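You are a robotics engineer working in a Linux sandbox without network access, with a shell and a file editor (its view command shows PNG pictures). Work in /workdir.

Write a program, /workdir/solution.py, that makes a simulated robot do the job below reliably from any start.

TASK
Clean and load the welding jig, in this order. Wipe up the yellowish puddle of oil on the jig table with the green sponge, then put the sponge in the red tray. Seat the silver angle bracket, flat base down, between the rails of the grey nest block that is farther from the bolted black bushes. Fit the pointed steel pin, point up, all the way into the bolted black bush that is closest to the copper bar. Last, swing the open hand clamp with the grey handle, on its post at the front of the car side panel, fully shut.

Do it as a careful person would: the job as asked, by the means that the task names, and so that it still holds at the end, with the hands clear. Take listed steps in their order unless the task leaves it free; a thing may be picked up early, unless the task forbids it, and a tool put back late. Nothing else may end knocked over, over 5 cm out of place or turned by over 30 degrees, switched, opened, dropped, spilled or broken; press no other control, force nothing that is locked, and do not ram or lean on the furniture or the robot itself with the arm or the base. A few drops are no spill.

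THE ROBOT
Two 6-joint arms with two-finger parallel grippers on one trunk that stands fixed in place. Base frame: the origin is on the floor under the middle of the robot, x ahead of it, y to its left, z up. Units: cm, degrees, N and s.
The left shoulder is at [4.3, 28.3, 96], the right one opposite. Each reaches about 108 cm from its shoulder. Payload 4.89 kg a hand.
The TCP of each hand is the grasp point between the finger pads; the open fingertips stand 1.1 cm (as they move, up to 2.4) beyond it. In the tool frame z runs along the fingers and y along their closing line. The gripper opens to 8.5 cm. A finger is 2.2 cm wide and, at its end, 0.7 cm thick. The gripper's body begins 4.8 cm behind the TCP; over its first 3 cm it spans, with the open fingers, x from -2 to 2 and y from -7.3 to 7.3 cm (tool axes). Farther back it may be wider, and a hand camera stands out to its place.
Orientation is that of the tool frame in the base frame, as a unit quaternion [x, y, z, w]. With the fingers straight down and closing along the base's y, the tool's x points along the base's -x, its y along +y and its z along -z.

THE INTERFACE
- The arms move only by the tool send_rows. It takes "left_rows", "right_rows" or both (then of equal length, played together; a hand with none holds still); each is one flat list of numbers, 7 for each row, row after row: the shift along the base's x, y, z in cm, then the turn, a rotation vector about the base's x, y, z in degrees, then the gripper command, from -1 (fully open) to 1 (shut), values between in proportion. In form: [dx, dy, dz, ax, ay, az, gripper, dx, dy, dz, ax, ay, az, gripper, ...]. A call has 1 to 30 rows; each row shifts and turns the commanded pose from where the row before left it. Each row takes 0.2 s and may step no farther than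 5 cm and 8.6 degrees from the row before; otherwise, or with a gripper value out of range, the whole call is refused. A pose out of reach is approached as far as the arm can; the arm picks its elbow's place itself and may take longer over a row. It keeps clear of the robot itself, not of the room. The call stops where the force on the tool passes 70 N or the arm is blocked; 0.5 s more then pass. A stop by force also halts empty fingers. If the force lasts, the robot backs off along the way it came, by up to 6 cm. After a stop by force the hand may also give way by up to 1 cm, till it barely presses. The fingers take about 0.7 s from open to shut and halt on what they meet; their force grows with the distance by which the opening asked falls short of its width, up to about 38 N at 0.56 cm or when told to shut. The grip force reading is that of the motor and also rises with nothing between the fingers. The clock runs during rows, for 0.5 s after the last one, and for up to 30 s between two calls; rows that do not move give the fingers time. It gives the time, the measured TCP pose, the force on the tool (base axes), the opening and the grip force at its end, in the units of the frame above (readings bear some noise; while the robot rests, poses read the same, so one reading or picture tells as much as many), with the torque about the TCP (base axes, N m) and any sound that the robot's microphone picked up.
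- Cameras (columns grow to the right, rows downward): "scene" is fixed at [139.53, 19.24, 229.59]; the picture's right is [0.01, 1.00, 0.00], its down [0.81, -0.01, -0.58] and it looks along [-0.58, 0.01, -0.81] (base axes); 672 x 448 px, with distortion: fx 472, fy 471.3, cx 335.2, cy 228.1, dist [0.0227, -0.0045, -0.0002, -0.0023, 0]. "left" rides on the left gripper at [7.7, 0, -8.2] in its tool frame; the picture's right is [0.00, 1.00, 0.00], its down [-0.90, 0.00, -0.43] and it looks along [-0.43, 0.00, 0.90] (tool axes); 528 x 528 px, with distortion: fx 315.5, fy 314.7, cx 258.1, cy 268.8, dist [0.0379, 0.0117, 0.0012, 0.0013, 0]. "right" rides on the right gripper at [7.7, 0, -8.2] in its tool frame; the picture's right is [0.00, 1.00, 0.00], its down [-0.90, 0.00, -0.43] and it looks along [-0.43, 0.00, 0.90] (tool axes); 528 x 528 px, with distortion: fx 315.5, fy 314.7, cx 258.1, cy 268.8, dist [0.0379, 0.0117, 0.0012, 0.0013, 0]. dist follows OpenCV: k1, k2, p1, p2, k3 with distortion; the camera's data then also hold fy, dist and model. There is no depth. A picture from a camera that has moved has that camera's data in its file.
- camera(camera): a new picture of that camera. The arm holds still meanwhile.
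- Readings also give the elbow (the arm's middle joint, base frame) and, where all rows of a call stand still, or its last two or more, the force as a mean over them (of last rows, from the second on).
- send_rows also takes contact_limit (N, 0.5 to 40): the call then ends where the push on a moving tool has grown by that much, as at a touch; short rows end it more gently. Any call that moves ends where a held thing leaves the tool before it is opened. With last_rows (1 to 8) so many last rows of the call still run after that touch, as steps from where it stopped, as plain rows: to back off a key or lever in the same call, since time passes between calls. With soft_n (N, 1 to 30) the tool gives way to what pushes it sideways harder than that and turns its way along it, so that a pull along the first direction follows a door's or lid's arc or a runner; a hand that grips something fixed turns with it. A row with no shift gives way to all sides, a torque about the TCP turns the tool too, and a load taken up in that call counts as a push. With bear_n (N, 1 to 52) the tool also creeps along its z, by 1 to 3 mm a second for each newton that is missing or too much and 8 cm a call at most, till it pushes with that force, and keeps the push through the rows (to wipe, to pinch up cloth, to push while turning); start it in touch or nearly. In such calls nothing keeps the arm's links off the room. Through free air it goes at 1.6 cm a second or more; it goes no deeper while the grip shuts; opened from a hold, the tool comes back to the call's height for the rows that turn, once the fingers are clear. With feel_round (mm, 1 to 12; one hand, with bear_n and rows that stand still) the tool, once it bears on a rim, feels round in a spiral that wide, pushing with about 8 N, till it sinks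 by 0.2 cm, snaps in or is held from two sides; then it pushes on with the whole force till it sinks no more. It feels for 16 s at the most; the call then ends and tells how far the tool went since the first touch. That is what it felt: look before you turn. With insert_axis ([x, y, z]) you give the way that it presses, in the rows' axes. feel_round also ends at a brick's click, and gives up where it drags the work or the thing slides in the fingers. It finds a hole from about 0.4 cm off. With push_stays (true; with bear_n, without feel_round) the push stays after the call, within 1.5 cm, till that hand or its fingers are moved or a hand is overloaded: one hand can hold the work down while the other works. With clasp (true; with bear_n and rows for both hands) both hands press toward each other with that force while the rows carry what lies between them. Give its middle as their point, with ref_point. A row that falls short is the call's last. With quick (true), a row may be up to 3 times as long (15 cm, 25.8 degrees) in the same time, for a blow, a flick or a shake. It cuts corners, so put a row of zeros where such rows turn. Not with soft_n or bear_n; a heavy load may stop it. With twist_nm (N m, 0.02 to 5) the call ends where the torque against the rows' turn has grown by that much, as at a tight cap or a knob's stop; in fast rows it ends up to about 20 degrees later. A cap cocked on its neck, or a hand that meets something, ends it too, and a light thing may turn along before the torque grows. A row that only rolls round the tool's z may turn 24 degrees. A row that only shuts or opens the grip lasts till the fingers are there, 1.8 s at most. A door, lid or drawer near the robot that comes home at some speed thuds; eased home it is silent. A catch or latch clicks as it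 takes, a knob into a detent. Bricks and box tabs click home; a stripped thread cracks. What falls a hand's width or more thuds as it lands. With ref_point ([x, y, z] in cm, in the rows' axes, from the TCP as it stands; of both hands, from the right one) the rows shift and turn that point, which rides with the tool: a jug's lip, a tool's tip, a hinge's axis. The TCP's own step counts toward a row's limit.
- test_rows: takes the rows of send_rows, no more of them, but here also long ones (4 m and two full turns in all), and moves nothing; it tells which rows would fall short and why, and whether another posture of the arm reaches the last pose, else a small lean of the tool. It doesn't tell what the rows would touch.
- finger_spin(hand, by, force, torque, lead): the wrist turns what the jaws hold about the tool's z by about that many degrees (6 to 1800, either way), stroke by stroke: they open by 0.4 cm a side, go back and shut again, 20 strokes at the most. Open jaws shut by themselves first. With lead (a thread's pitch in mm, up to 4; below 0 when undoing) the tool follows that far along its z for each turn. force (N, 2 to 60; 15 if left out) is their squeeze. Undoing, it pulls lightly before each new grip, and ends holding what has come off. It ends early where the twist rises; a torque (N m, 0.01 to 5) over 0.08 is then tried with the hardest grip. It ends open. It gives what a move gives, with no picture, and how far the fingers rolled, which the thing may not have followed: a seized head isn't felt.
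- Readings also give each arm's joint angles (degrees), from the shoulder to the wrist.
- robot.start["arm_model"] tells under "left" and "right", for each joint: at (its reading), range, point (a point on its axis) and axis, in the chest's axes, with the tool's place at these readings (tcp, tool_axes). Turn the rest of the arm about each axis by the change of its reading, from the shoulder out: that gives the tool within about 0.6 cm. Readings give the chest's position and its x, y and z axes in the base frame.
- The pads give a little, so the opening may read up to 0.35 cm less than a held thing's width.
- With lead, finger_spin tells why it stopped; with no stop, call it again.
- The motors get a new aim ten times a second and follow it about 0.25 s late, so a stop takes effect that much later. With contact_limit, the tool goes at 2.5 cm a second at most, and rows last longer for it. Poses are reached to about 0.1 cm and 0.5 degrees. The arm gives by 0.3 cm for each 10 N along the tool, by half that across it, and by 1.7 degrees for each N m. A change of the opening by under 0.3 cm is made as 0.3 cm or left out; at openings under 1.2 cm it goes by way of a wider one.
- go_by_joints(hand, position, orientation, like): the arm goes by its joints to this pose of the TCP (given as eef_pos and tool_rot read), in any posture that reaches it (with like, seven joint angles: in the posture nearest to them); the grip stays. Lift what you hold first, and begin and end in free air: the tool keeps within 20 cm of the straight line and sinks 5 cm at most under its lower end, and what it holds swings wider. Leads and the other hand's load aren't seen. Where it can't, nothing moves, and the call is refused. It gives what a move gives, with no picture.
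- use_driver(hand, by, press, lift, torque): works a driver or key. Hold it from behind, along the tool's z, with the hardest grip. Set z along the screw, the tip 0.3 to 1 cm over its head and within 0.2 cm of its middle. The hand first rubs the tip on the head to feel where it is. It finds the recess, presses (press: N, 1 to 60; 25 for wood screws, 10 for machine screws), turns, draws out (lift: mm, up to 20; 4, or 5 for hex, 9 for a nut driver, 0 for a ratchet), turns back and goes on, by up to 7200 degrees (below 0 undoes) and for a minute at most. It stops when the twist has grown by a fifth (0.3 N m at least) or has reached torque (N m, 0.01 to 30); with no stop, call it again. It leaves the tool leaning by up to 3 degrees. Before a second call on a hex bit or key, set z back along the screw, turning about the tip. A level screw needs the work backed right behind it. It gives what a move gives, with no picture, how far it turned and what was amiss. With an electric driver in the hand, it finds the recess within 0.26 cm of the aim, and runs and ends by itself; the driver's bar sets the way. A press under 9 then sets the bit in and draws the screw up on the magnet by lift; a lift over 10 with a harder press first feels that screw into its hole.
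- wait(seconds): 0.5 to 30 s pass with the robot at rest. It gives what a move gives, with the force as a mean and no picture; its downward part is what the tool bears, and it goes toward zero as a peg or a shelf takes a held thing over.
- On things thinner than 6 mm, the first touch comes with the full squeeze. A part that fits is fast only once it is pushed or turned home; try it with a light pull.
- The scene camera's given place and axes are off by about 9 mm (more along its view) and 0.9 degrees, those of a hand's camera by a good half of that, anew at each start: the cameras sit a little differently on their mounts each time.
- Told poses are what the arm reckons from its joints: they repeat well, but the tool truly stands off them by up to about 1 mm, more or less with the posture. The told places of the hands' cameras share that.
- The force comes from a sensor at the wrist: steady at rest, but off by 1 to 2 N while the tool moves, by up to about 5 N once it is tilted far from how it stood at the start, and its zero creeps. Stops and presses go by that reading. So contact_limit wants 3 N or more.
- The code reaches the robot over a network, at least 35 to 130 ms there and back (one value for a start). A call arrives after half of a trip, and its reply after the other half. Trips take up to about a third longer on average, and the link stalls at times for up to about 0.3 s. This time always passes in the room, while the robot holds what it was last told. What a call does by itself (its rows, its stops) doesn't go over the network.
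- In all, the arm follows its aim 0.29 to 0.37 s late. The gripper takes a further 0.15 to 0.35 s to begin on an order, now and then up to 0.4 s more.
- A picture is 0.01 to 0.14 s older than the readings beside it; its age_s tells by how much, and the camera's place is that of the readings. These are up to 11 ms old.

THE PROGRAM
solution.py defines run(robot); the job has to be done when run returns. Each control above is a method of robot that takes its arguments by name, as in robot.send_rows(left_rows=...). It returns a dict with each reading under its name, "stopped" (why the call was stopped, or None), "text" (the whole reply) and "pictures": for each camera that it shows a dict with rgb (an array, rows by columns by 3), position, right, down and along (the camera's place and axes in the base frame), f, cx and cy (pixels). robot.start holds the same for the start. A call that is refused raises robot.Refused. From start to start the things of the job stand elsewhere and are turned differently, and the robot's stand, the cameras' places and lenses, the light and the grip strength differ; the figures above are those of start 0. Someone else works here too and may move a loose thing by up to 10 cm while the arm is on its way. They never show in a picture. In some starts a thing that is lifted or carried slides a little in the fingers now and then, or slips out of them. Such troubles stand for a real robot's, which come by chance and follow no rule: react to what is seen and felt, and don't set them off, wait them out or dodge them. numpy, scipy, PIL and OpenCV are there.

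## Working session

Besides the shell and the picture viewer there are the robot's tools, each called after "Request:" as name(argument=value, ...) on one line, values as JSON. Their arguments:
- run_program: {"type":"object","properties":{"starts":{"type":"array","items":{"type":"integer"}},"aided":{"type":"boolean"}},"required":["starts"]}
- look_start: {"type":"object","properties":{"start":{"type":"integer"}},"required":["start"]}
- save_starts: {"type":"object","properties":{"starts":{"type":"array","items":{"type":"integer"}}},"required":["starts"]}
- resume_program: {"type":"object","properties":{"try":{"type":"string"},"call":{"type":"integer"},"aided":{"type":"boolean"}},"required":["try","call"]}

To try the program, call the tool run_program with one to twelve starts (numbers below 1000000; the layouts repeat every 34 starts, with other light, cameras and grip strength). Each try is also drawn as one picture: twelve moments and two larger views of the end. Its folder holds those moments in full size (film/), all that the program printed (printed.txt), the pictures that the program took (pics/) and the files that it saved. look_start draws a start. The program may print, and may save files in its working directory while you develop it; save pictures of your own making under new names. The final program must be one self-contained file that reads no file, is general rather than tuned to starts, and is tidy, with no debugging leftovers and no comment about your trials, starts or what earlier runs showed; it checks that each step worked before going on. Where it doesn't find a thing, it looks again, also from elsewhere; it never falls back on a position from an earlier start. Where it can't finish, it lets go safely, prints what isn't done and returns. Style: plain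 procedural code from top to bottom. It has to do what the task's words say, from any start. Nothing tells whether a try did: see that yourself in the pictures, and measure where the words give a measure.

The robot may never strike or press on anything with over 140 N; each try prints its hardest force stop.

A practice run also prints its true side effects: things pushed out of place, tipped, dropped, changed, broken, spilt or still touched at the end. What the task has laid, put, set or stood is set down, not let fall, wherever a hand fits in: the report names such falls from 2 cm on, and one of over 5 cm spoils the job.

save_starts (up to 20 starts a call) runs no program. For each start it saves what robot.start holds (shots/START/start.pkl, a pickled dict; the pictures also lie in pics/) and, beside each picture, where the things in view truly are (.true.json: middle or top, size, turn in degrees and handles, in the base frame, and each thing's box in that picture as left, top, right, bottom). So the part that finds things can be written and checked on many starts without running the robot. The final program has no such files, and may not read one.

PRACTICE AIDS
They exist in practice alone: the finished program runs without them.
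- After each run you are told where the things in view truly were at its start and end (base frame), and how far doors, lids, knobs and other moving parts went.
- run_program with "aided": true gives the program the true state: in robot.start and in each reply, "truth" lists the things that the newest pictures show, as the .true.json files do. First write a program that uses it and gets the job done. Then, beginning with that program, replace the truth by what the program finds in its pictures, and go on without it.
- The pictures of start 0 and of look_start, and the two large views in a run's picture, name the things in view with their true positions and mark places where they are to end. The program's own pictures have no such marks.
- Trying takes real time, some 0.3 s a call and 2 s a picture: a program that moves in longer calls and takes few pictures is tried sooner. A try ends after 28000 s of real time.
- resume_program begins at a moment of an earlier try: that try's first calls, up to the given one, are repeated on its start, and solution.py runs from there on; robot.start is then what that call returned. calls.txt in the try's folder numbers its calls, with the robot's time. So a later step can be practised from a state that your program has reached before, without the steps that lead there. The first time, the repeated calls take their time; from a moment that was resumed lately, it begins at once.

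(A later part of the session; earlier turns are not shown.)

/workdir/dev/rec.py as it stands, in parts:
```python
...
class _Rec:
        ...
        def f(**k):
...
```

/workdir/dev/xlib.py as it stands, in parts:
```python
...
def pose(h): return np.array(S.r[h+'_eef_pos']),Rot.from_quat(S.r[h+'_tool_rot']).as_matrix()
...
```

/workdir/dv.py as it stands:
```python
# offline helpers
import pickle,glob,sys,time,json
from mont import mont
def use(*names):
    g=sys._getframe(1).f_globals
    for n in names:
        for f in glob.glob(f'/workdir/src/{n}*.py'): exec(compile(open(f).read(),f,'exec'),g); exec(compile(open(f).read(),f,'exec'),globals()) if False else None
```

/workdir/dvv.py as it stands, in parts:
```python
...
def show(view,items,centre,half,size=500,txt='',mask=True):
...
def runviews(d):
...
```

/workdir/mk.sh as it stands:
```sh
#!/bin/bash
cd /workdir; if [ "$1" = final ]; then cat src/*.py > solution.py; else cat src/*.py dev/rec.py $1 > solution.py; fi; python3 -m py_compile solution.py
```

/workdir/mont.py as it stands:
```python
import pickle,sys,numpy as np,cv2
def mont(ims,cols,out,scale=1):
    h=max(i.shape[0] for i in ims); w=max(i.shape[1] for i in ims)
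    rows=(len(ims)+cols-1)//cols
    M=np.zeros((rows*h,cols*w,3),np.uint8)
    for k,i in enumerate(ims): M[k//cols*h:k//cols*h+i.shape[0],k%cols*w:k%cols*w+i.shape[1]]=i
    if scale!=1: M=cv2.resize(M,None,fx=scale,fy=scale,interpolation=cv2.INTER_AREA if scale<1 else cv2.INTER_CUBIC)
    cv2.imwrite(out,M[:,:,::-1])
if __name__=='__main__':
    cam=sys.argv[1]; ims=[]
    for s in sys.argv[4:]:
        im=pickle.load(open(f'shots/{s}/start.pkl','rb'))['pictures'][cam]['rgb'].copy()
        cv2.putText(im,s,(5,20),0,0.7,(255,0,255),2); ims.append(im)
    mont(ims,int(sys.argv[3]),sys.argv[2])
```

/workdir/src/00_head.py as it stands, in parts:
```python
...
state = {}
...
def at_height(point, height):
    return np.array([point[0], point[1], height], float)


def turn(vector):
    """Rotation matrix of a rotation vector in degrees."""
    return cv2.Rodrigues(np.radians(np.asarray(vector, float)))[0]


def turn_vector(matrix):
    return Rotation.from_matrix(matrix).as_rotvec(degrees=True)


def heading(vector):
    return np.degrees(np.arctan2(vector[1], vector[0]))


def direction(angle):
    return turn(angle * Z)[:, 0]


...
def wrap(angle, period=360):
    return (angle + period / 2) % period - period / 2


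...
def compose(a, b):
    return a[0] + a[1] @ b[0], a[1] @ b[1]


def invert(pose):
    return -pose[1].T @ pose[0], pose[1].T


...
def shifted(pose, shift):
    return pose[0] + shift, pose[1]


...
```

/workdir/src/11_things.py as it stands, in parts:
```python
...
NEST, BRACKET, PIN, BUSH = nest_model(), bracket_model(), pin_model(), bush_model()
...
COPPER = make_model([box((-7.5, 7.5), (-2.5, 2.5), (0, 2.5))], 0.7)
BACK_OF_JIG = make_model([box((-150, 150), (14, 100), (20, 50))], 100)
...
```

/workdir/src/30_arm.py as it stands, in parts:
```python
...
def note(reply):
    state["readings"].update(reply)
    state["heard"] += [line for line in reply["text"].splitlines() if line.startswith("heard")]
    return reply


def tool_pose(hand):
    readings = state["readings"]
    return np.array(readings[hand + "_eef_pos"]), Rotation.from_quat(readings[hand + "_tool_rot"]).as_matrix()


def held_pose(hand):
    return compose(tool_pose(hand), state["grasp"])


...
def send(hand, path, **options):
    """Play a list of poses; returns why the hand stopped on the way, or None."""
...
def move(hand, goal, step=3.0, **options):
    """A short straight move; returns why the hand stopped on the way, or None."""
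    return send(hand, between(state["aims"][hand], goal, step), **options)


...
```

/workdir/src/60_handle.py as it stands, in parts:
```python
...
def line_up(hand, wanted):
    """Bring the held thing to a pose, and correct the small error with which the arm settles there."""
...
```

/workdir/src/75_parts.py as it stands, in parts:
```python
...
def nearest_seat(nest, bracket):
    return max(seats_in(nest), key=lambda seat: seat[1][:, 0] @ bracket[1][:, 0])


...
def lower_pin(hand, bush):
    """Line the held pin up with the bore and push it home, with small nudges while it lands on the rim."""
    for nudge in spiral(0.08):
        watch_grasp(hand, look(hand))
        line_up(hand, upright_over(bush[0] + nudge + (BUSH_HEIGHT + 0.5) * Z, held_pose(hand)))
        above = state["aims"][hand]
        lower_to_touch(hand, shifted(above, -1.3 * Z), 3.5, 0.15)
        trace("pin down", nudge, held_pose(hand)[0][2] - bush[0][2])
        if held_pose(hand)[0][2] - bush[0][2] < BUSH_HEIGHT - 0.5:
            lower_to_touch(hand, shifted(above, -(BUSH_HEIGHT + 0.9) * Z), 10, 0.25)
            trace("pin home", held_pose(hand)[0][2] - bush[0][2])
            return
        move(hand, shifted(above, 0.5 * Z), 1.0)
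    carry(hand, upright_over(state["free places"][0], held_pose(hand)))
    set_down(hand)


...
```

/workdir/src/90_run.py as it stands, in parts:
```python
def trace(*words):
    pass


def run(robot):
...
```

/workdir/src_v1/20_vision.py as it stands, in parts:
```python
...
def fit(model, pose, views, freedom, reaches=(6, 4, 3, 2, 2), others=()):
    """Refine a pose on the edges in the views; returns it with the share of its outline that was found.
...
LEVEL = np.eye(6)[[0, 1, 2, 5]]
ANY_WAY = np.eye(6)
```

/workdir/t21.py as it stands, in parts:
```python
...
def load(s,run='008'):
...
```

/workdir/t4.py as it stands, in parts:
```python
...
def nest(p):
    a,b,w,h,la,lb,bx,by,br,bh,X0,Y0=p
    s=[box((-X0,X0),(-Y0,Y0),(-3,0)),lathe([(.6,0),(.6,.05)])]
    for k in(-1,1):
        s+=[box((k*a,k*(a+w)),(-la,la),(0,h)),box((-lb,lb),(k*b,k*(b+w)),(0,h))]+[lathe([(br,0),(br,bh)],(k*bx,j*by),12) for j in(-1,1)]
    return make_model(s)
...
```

Request:
run_program(starts=[1,24,29,32,28,15,2,3], aided=true)

```text
start 1: the program ran to its end; ended at 328 s after 270 calls; force stops 0; side effects: none; picture: runs/009_start1/film.png
truly, at the start (base frame, cm): scouring sponge middle [53.7, -12.7, 72.6]; shim tray middle [29.0, 26.2, 72.5], turned -45.0 degrees; gusset bracket middle [64.3, -2.1, 72.8], turned -45.0 degrees; left bracket nest top [57.3, 20.5, 74.0], turned -45.0 degrees; locating pin middle [72.8, -13.4, 75.0], turned -45.0 degrees; left pin bush top [95.5, -20.5, 71.0], turned -45.0 degrees; front middle hand clamp middle [45.2, 48.1, 125.0], turned to 75.0 degrees (shut 0.0, open 75.0)
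truly, at the end (base frame, cm): scouring sponge middle [29.0, 26.2, 73.0]; shim tray middle [29.0, 26.2, 72.5], turned -45.0 degrees; gusset bracket middle [57.3, 20.5, 75.8], turned -45.0 degrees; left bracket nest top [57.3, 20.5, 74.0], turned -45.0 degrees; locating pin middle [95.5, -20.5, 75.0], turned -45.0 degrees; left pin bush top [95.5, -20.5, 71.0], turned -45.0 degrees; front middle hand clamp middle [50.4, 53.2, 119.5], turned to -0.0 degrees (shut 0.0, open 75.0)
truly, parts that move: front middle hand clamp turns from 0 (shut) to 75 (open) degrees: 75 at the start, -0 to 75 on the way, -0 at the end; front left hand clamp turns from 0 (shut) to 75 (open) degrees: -0 at the start, -0 to -0 on the way, -0 at the end
ok cpu 27

start 24: the program ran to its end; ended at 313 s after 240 calls; force stops 0; side effects: none; picture: runs/009_start24/film.png
truly, at the start (base frame, cm): scouring sponge middle [57.3, -2.1, 72.6]; shim tray middle [32.5, 36.8, 72.5], turned -45.0 degrees; gusset bracket middle [67.9, 8.5, 72.8], turned -45.0 degrees; left bracket nest top [60.8, 31.1, 74.0], turned -45.0 degrees; locating pin middle [76.4, -2.8, 75.0], turned -45.0 degrees; left pin bush top [99.0, -9.9, 71.0], turned -45.0 degrees; front middle hand clamp middle [48.8, 58.7, 125.0], turned to 75.0 degrees (shut 0.0, open 75.0)
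truly, at the end (base frame, cm): scouring sponge middle [32.5, 36.8, 73.0]; shim tray middle [32.5, 36.8, 72.5], turned -45.0 degrees; gusset bracket middle [60.9, 31.1, 75.8], turned -44.0 degrees; left bracket nest top [60.8, 31.1, 74.0], turned -45.0 degrees; locating pin middle [99.0, -9.9, 75.0], turned -45.0 degrees; left pin bush top [99.0, -9.9, 71.0], turned -45.0 degrees; front middle hand clamp middle [53.9, 63.8, 119.5], turned to -0.0 degrees (shut 0.0, open 75.0)
truly, parts that move: front middle hand clamp turns from 0 (shut) to 75 (open) degrees: 75 at the start, -0 to 75 on the way, -0 at the end; front left hand clamp turns from 0 (shut) to 75 (open) degrees: -0 at the start, -0 to -0 on the way, -0 at the end
ok cpu 28

start 29: the program ran to its end; ended at 386 s after 306 calls; force stops 0; side effects: none; picture: runs/009_start29/film.png
truly, at the start (base frame, cm): scouring sponge middle [60.8, -5.7, 72.6]; shim tray middle [36.1, 33.2, 72.5], turned -45.0 degrees; gusset bracket middle [71.4, 4.9, 72.8], turned -45.0 degrees; left bracket nest top [64.3, 27.6, 74.0], turned -45.0 degrees; locating pin middle [79.9, -6.4, 75.0], turned -45.0 degrees; left pin bush top [102.5, -13.4, 71.0], turned -45.0 degrees; front middle hand clamp middle [52.3, 55.1, 125.0], turned to 75.0 degrees (shut 0.0, open 75.0)
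truly, at the end (base frame, cm): scouring sponge middle [36.1, 33.1, 73.0]; shim tray middle [36.1, 33.2, 72.5], turned -45.0 degrees; gusset bracket middle [64.3, 27.5, 75.8], turned -45.0 degrees; left bracket nest top [64.3, 27.6, 74.0], turned -45.0 degrees; locating pin middle [102.5, -13.4, 75.0], turned -75.0 degrees; left pin bush top [102.5, -13.4, 71.0], turned -45.0 degrees; front middle hand clamp middle [57.5, 60.3, 119.5], turned to -0.0 degrees (shut 0.0, open 75.0)
truly, parts that move: front middle hand clamp turns from 0 (shut) to 75 (open) degrees: 75 at the start, -0 to 75 on the way, -0 at the end; front left hand clamp turns from 0 (shut) to 75 (open) degrees: -0 at the start, -0 to -0 on the way, -0 at the end
ok cpu 33

start 32: the program ran to its end; ended at 235 s after 165 calls; force stops 0; side effects: none; picture: runs/009_start32/film.png
truly, at the start (base frame, cm): scouring sponge middle [64.4, -9.2, 72.6]; shim tray middle [39.6, 29.7, 72.5], turned -45.0 degrees; gusset bracket middle [75.0, 1.4, 72.8], turned -45.0 degrees; left bracket nest top [67.9, 24.1, 74.0], turned -45.0 degrees; locating pin middle [83.4, -9.9, 75.0], turned -45.0 degrees; left pin bush top [106.1, -16.9, 71.0], turned -45.0 degrees; front middle hand clamp middle [55.8, 51.6, 125.0], turned to 75.0 degrees (shut 0.0, open 75.0)
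truly, at the end (base frame, cm): scouring sponge middle [39.8, 29.8, 73.0]; shim tray middle [39.6, 29.7, 72.5], turned -45.0 degrees; gusset bracket middle [67.9, 24.1, 75.8], turned -44.0 degrees; left bracket nest top [67.9, 24.1, 74.0], turned -45.0 degrees; locating pin middle [106.1, -16.9, 75.0], turned 7.0 degrees; left pin bush top [106.1, -16.9, 71.0], turned -45.0 degrees; front middle hand clamp middle [61.0, 56.8, 119.5], turned to -0.0 degrees (shut 0.0, open 75.0)
truly, parts that move: front middle hand clamp turns from 0 (shut) to 75 (open) degrees: 75 at the start, -0 to 75 on the way, -0 at the end; front left hand clamp turns from 0 (shut) to 75 (open) degrees: -0 at the start, -0 to -0 on the way, -0 at the end
ok cpu 28

start 28: the program ran to its end; ended at 758 s after 683 calls; force stops 0; side effects: none; picture: runs/009_start28/film.png
truly, at the start (base frame, cm): scouring sponge middle [34.0, -57.0, 72.6]; shim tray middle [44.0, -12.0, 72.5], turned -90.0 degrees; gusset bracket middle [49.0, -57.0, 72.8], turned -90.0 degrees; left bracket nest top [60.0, -36.0, 74.0], turned -90.0 degrees; locating pin middle [47.0, -71.0, 75.0], turned -90.0 degrees; left pin bush top [58.0, -92.0, 71.0], turned -90.0 degrees; front middle hand clamp middle [71.0, -8.0, 125.0], turned to 75.0 degrees (shut 0.0, open 75.0); front left hand clamp middle [78.4, 29.7, 119.4], turned to -0.0 degrees (shut 0.0, open 75.0)
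truly, at the end (base frame, cm): scouring sponge middle [44.1, -12.0, 73.0]; shim tray middle [44.0, -12.0, 72.5], turned -90.0 degrees; gusset bracket middle [60.0, -36.0, 75.8], turned -90.0 degrees; left bracket nest top [60.0, -36.0, 74.0], turned -90.0 degrees; locating pin middle [58.1, -92.0, 75.0], turned -90.0 degrees; left pin bush top [58.0, -92.0, 71.0], turned -90.0 degrees; front middle hand clamp middle [78.3, -8.0, 119.5], turned to -0.0 degrees (shut 0.0, open 75.0); front left hand clamp middle [78.4, 29.7, 119.4], turned to -0.0 degrees (shut 0.0, open 75.0)
truly, parts that move: front middle hand clamp turns from 0 (shut) to 75 (open) degrees: 75 at the start, -0 to 75 on the way, -0 at the end; front left hand clamp turns from 0 (shut) to 75 (open) degrees: -0 at the start, -0 to -0 on the way, -0 at the end
ok cpu 56

start 15: the program ran to its end; ended at 235 s after 163 calls; force stops 0; side effects: none; picture: runs/009_start15/film.png
truly, at the start (base frame, cm): scouring sponge middle [57.3, -9.2, 72.6]; shim tray middle [32.5, 29.7, 72.5], turned -45.0 degrees; gusset bracket middle [67.9, 1.4, 72.8], turned -45.0 degrees; left bracket nest top [60.8, 24.0, 74.0], turned -45.0 degrees; locating pin middle [76.4, -9.9, 75.0], turned -45.0 degrees; left pin bush top [99.0, -17.0, 71.0], turned -45.0 degrees; front middle hand clamp middle [48.8, 51.6, 125.0], turned to 75.0 degrees (shut 0.0, open 75.0)
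truly, at the end (base frame, cm): scouring sponge middle [32.7, 29.7, 73.0]; shim tray middle [32.5, 29.7, 72.5], turned -45.0 degrees; gusset bracket middle [60.8, 24.0, 75.8], turned -45.0 degrees; left bracket nest top [60.8, 24.0, 74.0], turned -45.0 degrees; locating pin middle [99.0, -16.9, 75.0], turned -47.0 degrees; left pin bush top [99.0, -17.0, 71.0], turned -45.0 degrees; front middle hand clamp middle [53.9, 56.7, 119.5], turned to -0.0 degrees (shut 0.0, open 75.0)
truly, parts that move: front middle hand clamp turns from 0 (shut) to 75 (open) degrees: 75 at the start, -0 to 75 on the way, -0 at the end; front left hand clamp turns from 0 (shut) to 75 (open) degrees: -0 at the start, -0 to -0 on the way, -0 at the end
ok cpu 18

start 2: the program ran to its end; ended at 389 s after 298 calls; force stops 0; side effects: none; picture: runs/009_start2/film.png
truly, at the start (base frame, cm): scouring sponge middle [53.7, -12.7, 72.6]; shim tray middle [29.0, 26.2, 72.5], turned -45.0 degrees; gusset bracket middle [64.3, -2.1, 72.8], turned -45.0 degrees; left bracket nest top [57.3, 20.5, 74.0], turned -45.0 degrees; locating pin middle [72.8, -13.4, 75.0], turned -45.0 degrees; left pin bush top [95.5, -20.5, 71.0], turned -45.0 degrees; front middle hand clamp middle [45.2, 48.1, 125.0], turned to 75.0 degrees (shut 0.0, open 75.0)
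truly, at the end (base frame, cm): scouring sponge middle [29.0, 26.1, 73.0]; shim tray middle [29.0, 26.2, 72.5], turned -45.0 degrees; gusset bracket middle [57.2, 20.5, 75.8], turned -44.0 degrees; left bracket nest top [57.3, 20.5, 74.0], turned -45.0 degrees; locating pin middle [95.5, -20.4, 75.0], turned -46.0 degrees; left pin bush top [95.5, -20.5, 71.0], turned -45.0 degrees; front middle hand clamp middle [50.4, 53.2, 119.5], turned to -0.0 degrees (shut 0.0, open 75.0)
truly, parts that move: front middle hand clamp turns from 0 (shut) to 75 (open) degrees: 75 at the start, -0 to 75 on the way, -0 at the end; front left hand clamp turns from 0 (shut) to 75 (open) degrees: -0 at the start, -0 to -0 on the way, -0 at the end
ok cpu 27

start 3: the program ran to its end; ended at 243 s after 173 calls; force stops 0; side effects: none; picture: runs/009_start3/film.png
truly, at the start (base frame, cm): scouring sponge middle [53.7, -12.7, 72.6]; shim tray middle [29.0, 26.2, 72.5], turned -45.0 degrees; gusset bracket middle [64.3, -2.1, 72.8], turned -45.0 degrees; left bracket nest top [57.3, 20.5, 74.0], turned -45.0 degrees; locating pin middle [72.8, -13.4, 75.0], turned -45.0 degrees; left pin bush top [95.5, -20.5, 71.0], turned -45.0 degrees; front middle hand clamp middle [45.2, 48.1, 125.0], turned to 75.0 degrees (shut 0.0, open 75.0)
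truly, at the end (base frame, cm): scouring sponge middle [29.0, 26.2, 73.0]; shim tray middle [29.0, 26.2, 72.5], turned -45.0 degrees; gusset bracket middle [57.3, 20.5, 75.8], turned -44.0 degrees; left bracket nest top [57.3, 20.5, 74.0], turned -45.0 degrees; locating pin middle [95.5, -20.5, 75.0], turned -45.0 degrees; left pin bush top [95.5, -20.5, 71.0], turned -45.0 degrees; front middle hand clamp middle [50.4, 53.2, 119.5], turned to -0.0 degrees (shut 0.0, open 75.0)
truly, parts that move: front middle hand clamp turns from 0 (shut) to 75 (open) degrees: 75 at the start, -0 to 75 on the way, -0 at the end; front left hand clamp turns from 0 (shut) to 75 (open) degrees: -0 at the start, -0 to -0 on the way, -0 at the end
ok cpu 23
```

```bash
cd /workdir && cat > lg.sh <<'EOF'
#!/bin/bash
# lg.sh run start : compact log from the sponge pick on
grep -v -E "calibration|bush \[|spot clamp|patches|lined up|recognise (tray|sponge)|locate (tray|sponge)|tray before|clamp|swing|swung|heard: click" runs/$1_start$2/out.txt | sed 's/  */ /g; s/; the commanded pose.*//; s/stopped in row/row/' | cut -c1-150 | tail -n +3
EOF
chmod +x lg.sh; ./lg.sh 009 28 | head -150
```

```text
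[31] still sponge [-0.03 -0.1 0. ] 0.8
[34] still sponge [-0.03 -0.05 0. ] 0.66
[39] truth held [0.08 0.06 0.48] yaw None tilt None est yaw 90.0 tilt 0.3
[39] oil [41.0] 1.0
[49] truth held [0.11 0.01 0.5 ] yaw None tilt None est yaw 30.0 tilt 0.5
[49] oil [] 1.0
[52] truth held [0.12 0.09 0.46] yaw None tilt None est yaw 179.4 tilt 10.2
[55] truth held [0.08 0.01 0.54] yaw None tilt None est yaw 89.6 tilt 0.5
[56] sponge down [ 0.05 -0.05 0.53]
[61] sponge in tray [4.71 3.33 3.2 ]
[64] locate bracket [ 48.98 -57.06 71.01] 0.65
[65] way bracket True lean 15.0 15.0 yaw -0.38 -0.04 8.0 24.51
[68] still bracket [0.03 0.02 0. ] 0.6
[71] still bracket [ 0.04 -0.02 0. ] 0.47
[73] gripped [-0.02 -0.17 0. ] 0.45
[76] truth held [0.09 0.04 0. ] yaw -89.0 tilt 0 est yaw -90.2 tilt 0.5
[76] in hand bracket 0.48 0.52 [ 0.03 -0. -0.06] [-0. -0.09 0. ]
[76] nest 0.41 [0.01 0.03 0. ] [ 0. 0. -0.23]
[84] bracket down [0. 0. 0.] 1.19
[86] truth held [-0.01 0.1 -0.07] yaw -89.0 tilt 0 est yaw -90.2 tilt 0.5
[86] in hand bracket 0.41 0.5 [-0.07 -0. 0.01] [-0. -1.87 0. ]
[86] nest 0.36 [0. 0.04 0. ] [0. 0. 0.2]
[90] bracket down [0. 0. 0.] 1.17
[92] truth held [ 0.03 -0. -0.04] yaw -89.0 tilt 0 est yaw -90.2 tilt 0.5
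[92] in hand bracket 0.43 0.51 [ 0.02 -0. -0.08] [ 0. -0.12 0. ]
[92] nest 0.41 [-0.06 0.03 0. ] [0. 0. 0.31]
[96] bracket down [0.06 0.06 0. ] 1.17
[98] truth held [ 0.11 0.04 -0.05] yaw -89.0 tilt 0 est yaw -89.8 tilt 0.2
[98] in hand bracket 0.46 0.5 [ 0.05 -0. -0.08] [-0. 0.16 -0. ]
[98] nest 0.42 [-0.02 0.03 0. ] [0. 0. 0.22]
[104] bracket down [-0.06 0.06 0. ] 0.79
[106] truth held [ 0.06 0.01 -0.04] yaw -89.0 tilt 0 est yaw -89.7 tilt 0.2
[106] in hand bracket 0.41 0.51 [ 0.06 -0. -0.13] [0. 0.53 0. ]
[106] nest 0.42 [-0.06 0.03 0. ] [0. 0. 0.33]
[113] bracket down [-0.06 -0.06 0. ] 1.31
[115] truth held [0.01 0.06 0.08] yaw -89.0 tilt 0 est yaw -89.7 tilt 0.2
[115] in hand bracket 0.49 0.53 [ 0.04 -0. -0.02] [0. 0.3 0. ]
[115] nest 0.41 [0.02 0.02 0. ] [ 0. 0. -0.28]
[119] bracket down [ 0.06 -0.06 0. ] 0.96
[121] truth held [-0. 0.06 0.08] yaw -89.0 tilt 0 est yaw -90.2 tilt 0.2
[121] in hand bracket 0.51 0.53 [-0.02 0. 0.02] [ 0. 0.15 -0. ]
[121] nest 0.42 [0.02 0.03 0. ] [0. 0. 0.08]
[126] bracket down [0. 0.16 0. ] 1.31
[128] truth held [0.04 0.07 0.06] yaw -89.0 tilt 0 est yaw -90.2 tilt 0.2
[128] in hand bracket 0.42 0.51 [-0.13 -0. 0.17] [-0. -2.74 0. ]
[128] nest 0.42 [-0.04 0.05 0. ] [0. 0. 0.24]
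[131] bracket down [-0.11 0.11 0. ] 1.32
[133] truth held [0.07 0.06 0.07] yaw -89.0 tilt 0 est yaw -90.2 tilt 0.2
[133] in hand bracket 0.46 0.51 [-0.13 0. 0.16] [-0. -2.61 0. ]
[133] nest 0.35 [-0.02 0.05 0. ] [0. 0. 0.55]
[138] bracket down [-0.16 0. 0. ] 1.32
[140] truth held [0.07 0.06 0.07] yaw -89.0 tilt 0 est yaw -89.7 tilt 0.2
[140] in hand bracket 0.45 0.5 [-0.14 0. 0.18] [ 0. -2.69 0. ]
[140] nest 0.38 [0. 0.03 0. ] [ 0. 0. -0.01]
[151] bracket down [-0.11 -0.11 0. ] 1.27
[153] truth held [0.03 0.03 0.08] yaw -89.0 tilt 0 est yaw -90.2 tilt 0.2
[153] in hand bracket 0.5 0.51 [-0.01 0. 0.02] [-0. -0.04 -0. ]
[153] nest 0.38 [-0.04 0.03 0. ] [0. 0. 0.29]
[159] bracket down [-0. -0.16 0. ] 0.89
[161] truth held [0.01 0.04 0.09] yaw -89.0 tilt 0 est yaw -90.2 tilt 0.2
[161] in hand bracket 0.45 0.53 [ 0.05 0. -0.01] [0. 0.43 0. ]
[161] nest 0.38 [0.05 0.05 0. ] [ 0. 0. -0.03]
[165] bracket down [ 0.11 -0.11 0. ] 0.93
[167] truth held [0.05 0.04 0.03] yaw -89.0 tilt 0 est yaw -90.2 tilt 0.2
[167] in hand bracket 0.52 0.52 [ 0.01 -0. -0.01] [ 0. 0.18 -0. ]
[167] nest 0.4 [-0.05 0.05 0. ] [0. 0. 0.07]
[172] bracket down [ 0.16 -0. 0. ] 1.24
[174] truth held [0.01 0.04 0.01] yaw -89.0 tilt 0 est yaw -90.2 tilt 0.4
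[174] in hand bracket 0.41 0.51 [-0.19 -0. 0.21] [-0. -2.9 0. ]
[174] nest 0.41 [-0.05 0.03 0. ] [0. 0. 0.17]
[179] bracket down [0.11 0.11 0. ] 1.27
[182] TRUTH moved gusset bracket [ 60.1 -36.2 77. ] [ 60. -36.1 76.4] -90.0 9
[189] seated 0.72 [-0.42 -0.08 0.69] 9.29
[192] locate bracket [ 60.07 -36.43 74.7 ] 0.7
[193] way bracket True lean 19.13 15.0 yaw 1.85 -0.04 8.0 38.48
[196] still bracket [-0.02 0.02 0. ] 0.64
[199] still bracket [ 0. -0.03 0. ] 0.48
[201] gripped [ 0.03 -0.02 0. ] 0.48
[204] truth held [0.06 0.03 0.01] yaw -89.0 tilt 1 est yaw -90.2 tilt 0.4
[204] in hand bracket 0.42 0.52 [ 0.07 -0. -0.01] [-0. 2.13 -0. ]
[204] nest 0.35 [-0.02 0.05 0. ] [0. 0. 0.6]
[209] bracket down [0. 0. 0.] 0.81
[211] truth held [0.02 0.03 0.08] yaw -89.0 tilt 1 est yaw -89.7 tilt 0.4
[211] in hand bracket 0.44 0.54 [ 0.08 0. -0.02] [-0. 2.35 -0. ]
[211] nest 0.42 [-0.06 0.05 0. ] [0. 0. 0.33]
[216] bracket down [0. 0. 0.] 0.87
[218] truth held [-0.01 0.06 0.07] yaw -89.0 tilt 0 est yaw -89.7 tilt 0.1
[218] in hand bracket 0.38 0.49 [-0.05 0. -0. ] [-0. 0.3 0. ]
[218] nest 0.41 [-0.05 0.04 0. ] [0. 0. 0.3]
[223] bracket down [0.06 0.06 0. ] 1.28
[225] truth held [ 0.03 -0.01 0.09] yaw -89.0 tilt 1 est yaw -90.2 tilt 0.3
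[225] in hand bracket 0.51 0.52 [ 0.04 0. -0.04] [-0. 0.43 0. ]
[225] nest 0.39 [0.04 0.01 0. ] [ 0. 0. -0.08]
[229] bracket down [-0.06 0.06 0. ] 1.29
[231] truth held [0.05 0. 0.02] yaw -89.0 tilt 1 est yaw -90.2 tilt 0.3
[231] in hand bracket 0.43 0.48 [-0.17 0. 0.15] [ 0. -3.1 0. ]
[231] nest 0.43 [-0.05 0.02 0. ] [0. 0. 0.19]
[237] bracket down [-0.06 -0.06 0. ] 1.25
[239] truth held [0.06 0.01 0.07] yaw -89.0 tilt 1 est yaw -90.1 tilt 0.4
[239] in hand bracket 0.45 0.51 [-0.16 -0. 0.21] [ 0. -3.47 0. ]
[239] nest 0.4 [0.04 0.02 0. ] [ 0. 0. -0.19]
[245] bracket down [ 0.06 -0.06 0. ] 0.88
[247] truth held [0.07 0.02 0.06] yaw -89.0 tilt 1 est yaw -90.2 tilt 0.3
[247] in hand bracket 0.47 0.48 [-0.18 -0. 0.2 ] [ 0. -3.46 -0. ]
[247] nest 0.38 [0.04 0.03 0. ] [0. 0. 0.13]
[259] bracket down [0. 0.16 0. ] 1.26
[261] truth held [ 0.1 0.02 -0.01] yaw -89.0 tilt 1 est yaw -90.2 tilt 0.3
[261] in hand bracket 0.44 0.5 [ 0.06 0. -0.01] [ 0. 0.41 -0. ]
[261] nest 0.37 [0.01 0.04 0. ] [0. 0. 0.14]
[268] bracket down [-0.11 0.11 0. ] 1.28
[270] truth held [0.09 0.05 0.04] yaw -89.0 tilt 0 est yaw -90.2 tilt 0.3
[270] in hand bracket 0.44 0.48 [-0.13 0. 0.18] [ 0. -3.27 -0. ]
[270] nest 0.39 [0.04 0.04 0. ] [ 0. 0. -0.02]
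[275] bracket down [-0.16 0. 0. ] 1.27
[277] truth held [0.08 0.03 0.06] yaw -89.0 tilt 0 est yaw -90.2 tilt 0.3
[277] in hand bracket 0.49 0.49 [ 0.01 -0. 0. ] [-0. 0.24 0. ]
[277] nest 0.43 [0.04 0.02 0. ] [0. 0. 0.03]
[284] bracket down [-0.11 -0.11 0. ] 1.28
[286] truth held [0.08 0.04 0.01] yaw -89.0 tilt 0 est yaw -90.2 tilt 0.3
[286] in hand bracket 0.45 0.49 [-0.12 -0. 0.17] [ 0. -2.7 0. ]
[286] nest 0.38 [0.04 0.03 0. ] [ 0. 0. -0.18]
[294] bracket down [-0. -0.16 0. ] 0.83
[296] truth held [ 0.07 0.02 -0.01] yaw -89.0 tilt 0 est yaw -90.2 tilt 0.3
[296] in hand bracket 0.49 0.51 [ 0.04 0. -0.05] [0. 0.3 0. ]
[296] nest 0.42 [0.05 0.04 0. ] [ 0. 0. -0.05]
[302] bracket down [ 0.11 -0.11 0. ] 0.83
[304] truth held [ 0.07 0.04 -0.02] yaw -89.0 tilt 0 est yaw -90.2 tilt 0.3
[304] in hand bracket 0.48 0.5 [-0.1 0. 0.09] [ 0. -2.15 0. ]
[304] nest 0.4 [0.06 0.03 0. ] [ 0. 0. -0.02]
[307] bracket down [ 0.16 -0. 0. ] 1.23
[309] truth held [0.12 0.02 0.03] yaw -89.0 tilt 0 est yaw -90.3 tilt 0.4
[309] in hand bracket 0.5 0.52 [ 0.05 0. -0.06] [-0. 0.49 0. ]
[309] nest 0.39 [-0.02 0.04 0. ] [0. 0. 0.18]
[313] bracket down [0.11 0.11 0. ] 1.24
[316] TRUTH moved gusset bracket [ 60. -36.1 77. ] [ 60. -36.2 76.4] -90.0 9
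[323] seated 0.66 [-0.48 -0.03 0.77] 8.77
[326] locate bracket [ 59.98 -36.54 74.78] 0.7
[327] way bracket True lean 18.38 15.0 yaw 1.8 -0.04 8.0 38.57
[330] still bracket [-0.03 0.04 0. ] 0.64
[333] still bracket [-0. 0.02 0. ] 0.49
[336] gripped [0.03 0.02 0. ] 0.47
[339] truth held [-0.02 0.09 0.11] yaw -90.0 tilt 1 est yaw -90.3 tilt 0.4
[339] in hand bracket 0.46 0.5 [ 0.04 -0. -0.01] [-0. 1.47 0. ]
[339] nest 0.38 [-0.04 0.04 0. ] [0. 0. 0.45]
[346] bracket down [0. 0. 0.] 0.99
[348] truth held [-0.02 0.11 0.11] yaw -89.0 tilt 1 est yaw -89.8 tilt 0.5
[348] in hand bracket 0.35 0.48 [-0.1 0. 0.2] [ 0. -1.47 0. ]
[348] nest 0.4 [-0.05 0.03 0. ] [0. 0. 0.23]
[352] bracket down [0. 0. 0.] 0.64
[354] truth held [ 0.04 0.09 -0.1 ] yaw -89.0 tilt 3 est yaw -89.8 tilt 0.4
```

```bash
cd /workdir && cat > t23.py <<'EOF'
from dv import *
use('00','10','11','2','30'); exec(open('dvv.py').read())
def loadrun(d):
    st=pickle.load(open(d+'/state.pkl','rb')); V={v['call']:v for v in runviews(d)}; state['mounts']=st['mounts']; state['table']=st['table']; state['back']=st['back']
    return st,V
def truepose(v,name='gusset bracket',M=None):
    t=v['truth'][name]; R=turn(t['yaw']*Z); M=M or BRACKET
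    c=(M['corners'].min(0)+M['corners'].max(0))/2
    return np.array(t['centre'])-R@c,R
if __name__=='__main__':
    st,V=loadrun(sys.argv[1]); nest=st['fixedposes'][1]; ims=[]
    print(st['mounts']['right'],nest[0],heading(nest[1][:,0]))
    for c in eval(sys.argv[2]):
        v=V[c]; p0=truepose(v); p,s=fit(BRACKET,p0,[v],ANY_WAY,(4,3,2,2,2))
        print(c,s,p[0]-p0[0],heading(p[1][:,0]),turn_vector(p[1]@p0[1].T),'tool yaw',heading(v['tool'][1][:,1]),v['opening'])
        ims.append(show(v,[(BRACKET,p)],p[0]+1.5*Z,200,760,str(c)))
    mont(ims,2,'v/a.png',1)
EOF
python3 t23.py runs/009_start28 "[68,71,73,76]"
```

```text
[ 0.24 -0.12  0.47  0.09 -0.16  0.5 ] [ 59.98 -36.02  74.01] 89.9648600968091
68 0.6607837918919861 [-0.01 -0.03  0.07] -89.8500682996238 [ 0.72 -2.38  0.14] tool yaw 89.22079574592328 8.51
71 0.560007407315095 [-0.16  0.    0.14] -91.33826170088953 [-0.59  2.19 -1.35] tool yaw 88.86478010955807 8.51
73 0.551181905596516 [-0.14  0.03  0.11] -91.63272924882958 [-0.4   1.67 -0.64] tool yaw 88.86478010955807 7.99
76 0.541841279219989 [-0.03  0.    0.11] -90.44477922833498 [-0.22  0.84 -1.45] tool yaw 90.17685401639669 7.99
```

View /workdir/v/a.png

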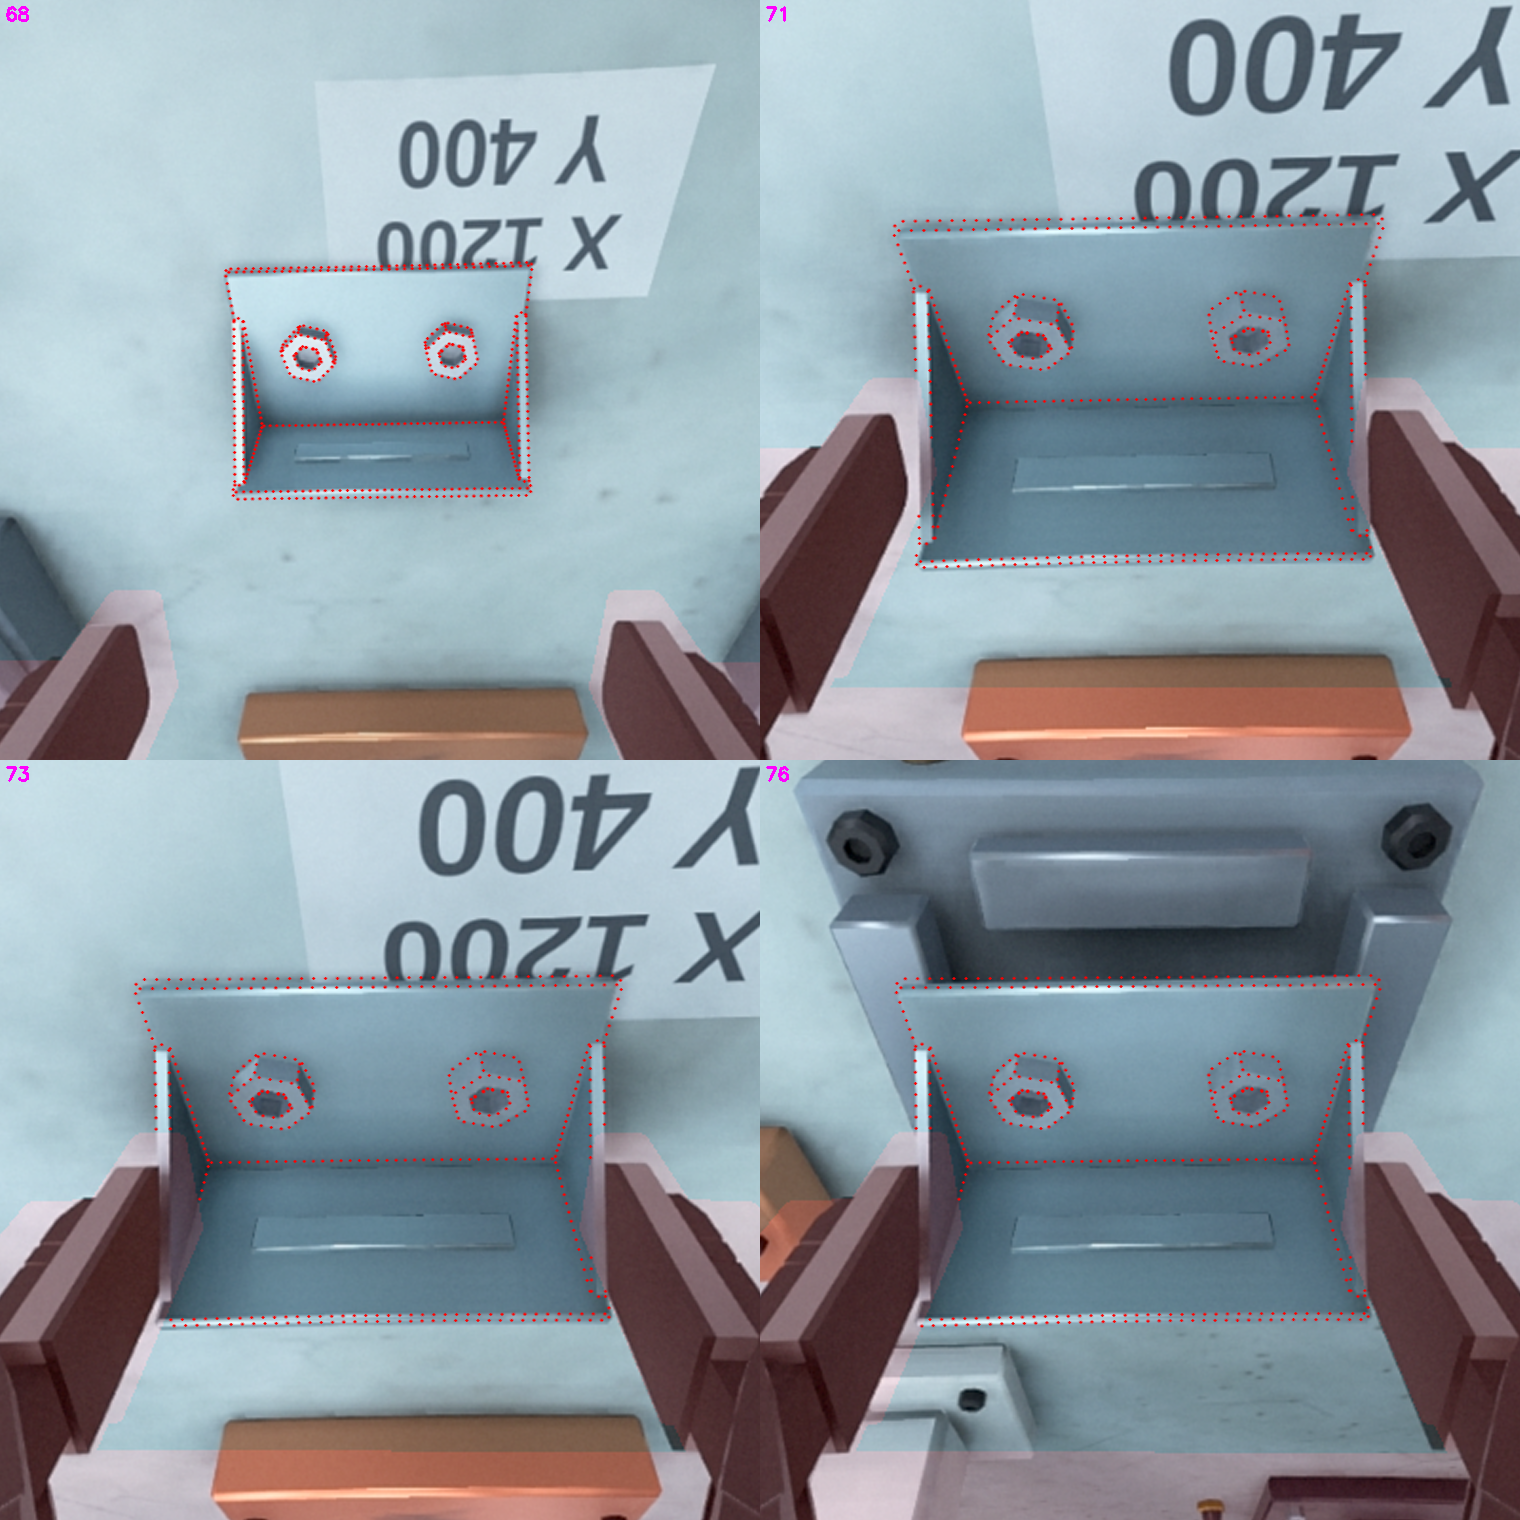

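```bash
cd /workdir && cat > t24.py <<'EOF'
exec(open('t23.py').read().split("if __name__")[0])
for s in (28,1,24,29,32,15,2,3):
    st,V=loadrun(f'runs/009_start{s}'); nest=st['fixedposes'][1]
    out=open(f'runs/009_start{s}/out.txt').read().splitlines()
    calls=[int(l[1:l.index(']')]) for l in out if 'still bracket' in l or 'gripped' in l or 'in hand bracket' in l][:6]
    print('start',s,st['mounts']['right'],'nest yaw',round(heading(nest[1][:,0]),2),'downs',sum('bracket down' in l for l in out),'pin downs',sum('pin down' in l for l in out))
    for c in calls:
        v=V[c]
        if 'gusset bracket' not in v['truth']: continue
        t=v['truth']['gusset bracket']; p0=truepose(v); p,sc=fit(BRACKET,p0,[v],LEVEL,(4,3,2,2,2))
        print('  ',c,'true',t['centre'],t['yaw'],t['tilt'],'fit %.2f'%sc,p[0]-p0[0],'yaw %.2f'%heading(p[1][:,0]),'tool yaw %.2f'%wrap(heading(v['tool'][1][:,1])+180),v['opening'])
EOF
python3 t24.py
```

```text
start 28 [ 0.24 -0.12  0.47  0.09 -0.16  0.5 ] nest yaw 89.96 downs 57 pin downs 2
   68 true [49.0, -57.0, 72.8] -90.0 0 fit 0.62 [-0.05 -0.04  0.07] yaw -90.42 tool yaw -90.78 8.51
   71 true [49.0, -57.0, 72.8] -90.0 0 fit 0.55 [-0.09 -0.01  0.09] yaw -90.37 tool yaw -91.14 8.51
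   73 true [49.0, -57.2, 72.8] -91.0 0 fit 0.54 [-0.07  0.02  0.07] yaw -91.15 tool yaw -91.14 7.99
   76 true [59.9, -36.1, 78.1] -89.0 0 fit 0.53 [-0.   -0.01  0.09] yaw -89.83 tool yaw -89.82 7.99
   86 true [59.9, -35.9, 77.9] -89.0 0 fit 0.54 [-0.05 -0.05  0.02] yaw -90.27 tool yaw -89.81 7.99
   92 true [59.9, -36.0, 77.9] -89.0 0 fit 0.54 [-0.02  0.04  0.04] yaw -90.27 tool yaw -89.81 7.99
start 1 [ 0.4   0.05 -0.78 -0.33  0.24  0.15] nest yaw 134.95 downs 15 pin downs 1
   69 true [64.3, -2.1, 72.8] -45.0 0 fit 0.61 [-0.01 -0.03  0.07] yaw -45.32 tool yaw -45.30 8.48
   72 true [64.3, -2.1, 72.8] -45.0 0 fit 0.57 [-0.01 -0.03  0.06] yaw -45.50 tool yaw -45.83 8.48
   74 true [64.4, -2.1, 72.8] -45.0 0 fit 0.55 [-0.08 -0.05  0.06] yaw -45.74 tool yaw -45.83 8.0
   77 true [57.3, 20.5, 78.1] -45.0 0 fit 0.54 [-0.09 -0.03  0.05] yaw -45.03 tool yaw -45.41 8.0
   83 true [57.1, 20.5, 77.9] -44.0 0 fit 0.54 [ 0.   -0.03  0.01] yaw -44.04 tool yaw -44.38 8.0
   89 true [57.1, 20.4, 77.8] -44.0 0 fit 0.54 [-0.03 -0.03  0.04] yaw -43.97 tool yaw -44.38 8.0
start 24 [ 0.17  0.69  0.49 -0.46  0.28  0.09] nest yaw 134.98 downs 14 pin downs 1
   68 true [67.9, 8.5, 72.8] -45.0 0 fit 0.61 [-0.06  0.07  0.04] yaw -45.60 tool yaw -45.51 8.51
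   71 true [67.9, 8.5, 72.8] -45.0 0 fit 0.54 [-0.07  0.05  0.03] yaw -45.48 tool yaw -46.02 8.51
   74 true [67.9, 8.4, 72.8] -45.0 0 fit 0.52 [0.   0.09 0.03] yaw -45.68 tool yaw -45.65 8.0
   77 true [60.7, 31.0, 78.1] -44.0 0 fit 0.49 [-0.05  0.08  0.02] yaw -44.16 tool yaw -44.75 8.0
   87 true [60.7, 31.0, 77.9] -44.0 0 fit 0.50 [-0.05  0.08  0.02] yaw -44.47 tool yaw -44.23 8.0
   94 true [60.7, 31.1, 77.9] -44.0 0 fit 0.52 [-0.05  0.04 -0.01] yaw -45.19 tool yaw -44.23 8.0
start 29 [-0.39  0.21 -0.08 -0.07  0.15 -0.03] nest yaw 135.08 downs 20 pin downs 1
   68 true [71.4, 4.9, 72.8] -45.0 0 fit 0.61 [-0.02  0.07  0.01] yaw -45.55 tool yaw -45.32 8.47
   71 true [71.4, 4.9, 72.8] -45.0 0 fit 0.55 [-0.05  0.04  0.  ] yaw -45.29 tool yaw -45.80 8.47
   73 true [71.4, 4.9, 72.8] -45.0 0 fit 0.53 [-0.01 -0.01  0.  ] yaw -45.36 tool yaw -45.79 8.0
   76 true [64.1, 27.5, 78.1] -45.0 0 fit 0.55 [ 0.02 -0.    0.03] yaw -45.64 tool yaw -45.41 8.0
   84 true [64.1, 27.4, 77.9] -44.0 0 fit 0.54 [0.   0.02 0.04] yaw -45.17 tool yaw -44.89 8.0
   90 true [64.1, 27.4, 77.9] -44.0 0 fit 0.50 [-0.09 -0.    0.08] yaw -44.59 tool yaw -44.78 8.0
start 32 [-0.4  -0.19 -0.17  0.09  0.19  0.1 ] nest yaw 134.99 downs 3 pin downs 1
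   68 true [75.0, 1.4, 72.8] -45.0 0 fit 0.53 [-0.12  0.01 -0.08] yaw -44.42 tool yaw -45.17 8.52
   71 true [75.0, 1.4, 72.8] -45.0 0 fit 0.45 [-0.09  0.02 -0.04] yaw -44.10 tool yaw -45.64 8.52
   74 true [75.1, 1.3, 72.8] -45.0 0 fit 0.43 [-0.08 -0.02 -0.01] yaw -44.31 tool yaw -45.03 8.01
   77 true [68.1, 24.1, 78.2] -44.0 0 fit 0.41 [-0.09  0.02 -0.12] yaw -45.45 tool yaw -44.14 8.01
   87 true [67.9, 24.0, 77.9] -44.0 0 fit 0.38 [-0.05 -0.04 -0.09] yaw -45.23 tool yaw -44.14 8.01
   95 true [67.8, 24.0, 77.9] -44.0 0 fit 0.45 [-0.06 -0.02 -0.06] yaw -44.13 tool yaw -44.14 8.01
start 15 [-0.05  0.04  0.59 -0.2   0.27 -0.78] nest yaw 135.05 downs 2 pin downs 2
   75 true [67.9, 1.4, 72.8] -45.0 0 fit 0.59 [ 0.12  0.25 -0.41] yaw -46.36 tool yaw -45.85 8.51
   78 true [67.9, 1.4, 72.8] -45.0 0 fit 0.39 [ 0.03 -0.03  0.03] yaw -46.00 tool yaw -45.85 8.51
   81 true [68.0, 1.3, 72.8] -46.0 0 fit 0.38 [ 0.02 -0.01 -0.02] yaw -46.06 tool yaw -46.36 8.01
   84 true [60.9, 23.9, 78.2] -45.0 1 fit 0.52 [-0.06  0.12 -0.07] yaw -44.90 tool yaw -45.52 8.01
   92 true [60.7, 23.9, 77.9] -45.0 1 fit 0.55 [-0.01  0.18 -0.1 ] yaw -45.95 tool yaw -45.50 8.01
   118 true [60.8, 24.0, 75.8] -45.0 0 fit 0.00 [0. 0. 0.] yaw -45.00 tool yaw 149.31 1.76
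start 2 [ 0.31  0.26  0.24 -0.09 -0.11 -0.13] nest yaw 135.06 downs 19 pin downs 1
   72 true [64.3, -2.1, 72.8] -45.0 0 fit 0.61 [-0.05  0.03  0.14] yaw -45.48 tool yaw -45.05 8.53
   75 true [64.3, -2.1, 72.8] -45.0 0 fit 0.53 [-0.03  0.01  0.12] yaw -45.72 tool yaw -46.07 8.53
   78 true [64.5, -2.3, 72.8] -46.0 0 fit 0.54 [-0.06  0.03  0.11] yaw -46.52 tool yaw -45.78 7.99
   81 true [57.3, 20.4, 78.1] -44.0 0 fit 0.50 [-0.06  0.01  0.14] yaw -43.08 tool yaw -44.04 7.99
   88 true [57.3, 20.4, 77.9] -43.0 1 fit 0.51 [-0.1   0.08  0.11] yaw -43.95 tool yaw -43.41 7.99
   93 true [57.3, 20.5, 77.8] -43.0 1 fit 0.54 [-0.05 -0.    0.12] yaw -44.07 tool yaw -43.45 7.99
start 3 [ 0.07 -0.13 -0.03 -0.33  0.52  0.44] nest yaw 134.94 downs 5 pin downs 1
   68 true [64.3, -2.1, 72.8] -45.0 0 fit 0.51 [ 0.14  0.12 -0.27] yaw -44.75 tool yaw -45.17 8.51
   71 true [64.3, -2.1, 72.8] -45.0 0 fit 0.56 [ 0.03 -0.13  0.08] yaw -45.43 tool yaw -45.17 8.51
   73 true [64.4, -2.1, 72.8] -45.0 0 fit 0.55 [-0.06 -0.15  0.08] yaw -45.72 tool yaw -45.32 7.99
   76 true [57.3, 20.6, 78.1] -44.0 1 fit 0.48 [ 0.14  0.04 -0.06] yaw -43.13 tool yaw -44.52 7.99
   88 true [57.2, 20.4, 77.9] -44.0 0 fit 0.48 [ 0.12  0.09 -0.09] yaw -42.76 tool yaw -44.05 7.99
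   97 true [57.2, 20.3, 77.9] -44.0 0 fit 0.51 [ 0.02 -0.09  0.03] yaw -44.59 tool yaw -44.05 7.99
```

```bash
cd /workdir && cat > mkexp.py <<'EOF'
# mkexp.py RUNDIR body.py : dev build whose run restores the state of a run and executes body
import sys,pickle,base64,subprocess
st=pickle.load(open(sys.argv[1]+'/state.pkl','rb'))
st={k:v for k,v in st.items() if k in('arms','mounts','table','back','strip','front','fixedposes','things','free places')}
open('dev/exp.py','w').write(f'''
import base64 as _b
_ST=_pk.loads(_b.b64decode("{base64.b64encode(pickle.dumps(st)).decode()}"))
def restore(robot,grip):
    state.clear(); state.update(_ST); state.update(robot=robot,readings=dict(robot.start),heard=[],held=None,grips={{"left":-1.0,"right":grip}})
    fp=_ST["fixedposes"]; state["fixed"]=list(zip([COPPER,NEST,NEST,BUSH,BUSH],fp))
    state["room"]=[(BACK_OF_JIG,(at_height(fp[1][0],state["table"]),turn((state["back"]-90)*Z)))]
    state["aims"]={{h:tool_pose(h) for h in state["arms"]}}
    return fp[1],fp[3]
'''+open(sys.argv[2]).read())
subprocess.run(['./mk.sh','dev/exp.py'])
EOF
cat > dev/e1.py <<'EOF'
def _run(robot):
    nest,bush=restore(robot,1.0); hand='right'
    tool=tool_pose(hand); R=turn((heading(tool[1][:,1])+180)*Z)
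    state.update(held='bracket',grasp=compose(invert(tool),(np.array([59.9,-36.1,78.1-1.775]),R)))
    seat=nearest_seat(nest,held_pose(hand))
    def rel(): p=compose(invert(seat),held_pose(hand)); return np.r_[p[0],turn_vector(p[1])]
    def tr():
        r=robot.camera(camera=hand); t=[t for t in r['truth'] if t['name']=='gusset bracket'][0]; return t['centre'],t['yaw'],t['tilt']
    def wrench():
        r=note(robot.send_rows(right_rows=[0,0,0,0,0,0,1.0]*3)); return np.array(r['right_contact_force'])@seat[1],np.array(r['right_moment'])@seat[1]
    for mode,off,yaw in (('press',(0,.25),0),('press',(0,-.25),0),('press',(.25,0),0),('press',(0,0),3),('press',(0,0),-3),('feel',(0,.2),0),('feel',(.1,-.2),0),('slide',(0,.2),1),('slide',(.15,-.2),-1.5),('slide',(-.2,0),1.5)):
        line_up(hand,compose(seat,(np.array([*off,1.6]),turn(yaw*Z)))); above=state['aims'][hand]
        f0,m0=wrench(); t0=state['readings']['clock']
        trace('---',mode,off,yaw,rel(),f0,m0)
        if mode=='press':
            for d in (.4,.5,.6):
                move(hand,shifted(above,-d*Z),0.15); f,m=wrench(); f=f-f0; m=m-m0; tcp=(tool_pose(hand)[0]-held_pose(hand)[0])@seat[1]
                trace('  ',d,rel(),f,m,'contact',np.array([-m[1],m[0]])/f[2]*100+tcp[:2])
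        elif mode=='feel':
            move(hand,shifted(above,-.3*Z),0.15)
            r=note(robot.send_rows(right_rows=[0,0,0,0,0,0,1.0]*2,bear_n=6,feel_round=4,insert_axis=[0,0,-1])); state['aims'][hand]=tool_pose(hand)
        else:
            move(hand,shifted(above,-.3*Z),0.15); here=state['aims'][hand]; c=held_pose(hand)[0]
            path=[]
            for k in range(1,31):
                a=k*50; rr=min(.04+k*.012,.3); T=turn(2.0*np.sin(k*.55)*Z)
                path.append((c+T@(here[0]-c)+rr*direction(a),T@here[1]))
            try: send(hand,path,bear_n=4,insert_axis=[0,0,-1])
            except robot.Refused as e: trace('refused',e); send(hand,path,bear_n=4)
        trace('  end',rel(),tr(),wrench(),state['readings']['clock']-t0)
        move(hand,(at_height(state['aims'][hand][0],above[0][2]+.5),state['aims'][hand][1]),1.0)
        trace('  up',rel(),tr())
EOF
python3 mkexp.py runs/009_start28 dev/e1.py; sed -n 74,80p runs/009_start28/calls.txt | cut -c1-150
```

```text
74 106.9 s send_rows
75 110.0 s send_rows
76 110.1 s camera
77 111.6 s send_rows
78 112.5 s send_rows
79 113.5 s send_rows
80 114.4 s send_rows
```

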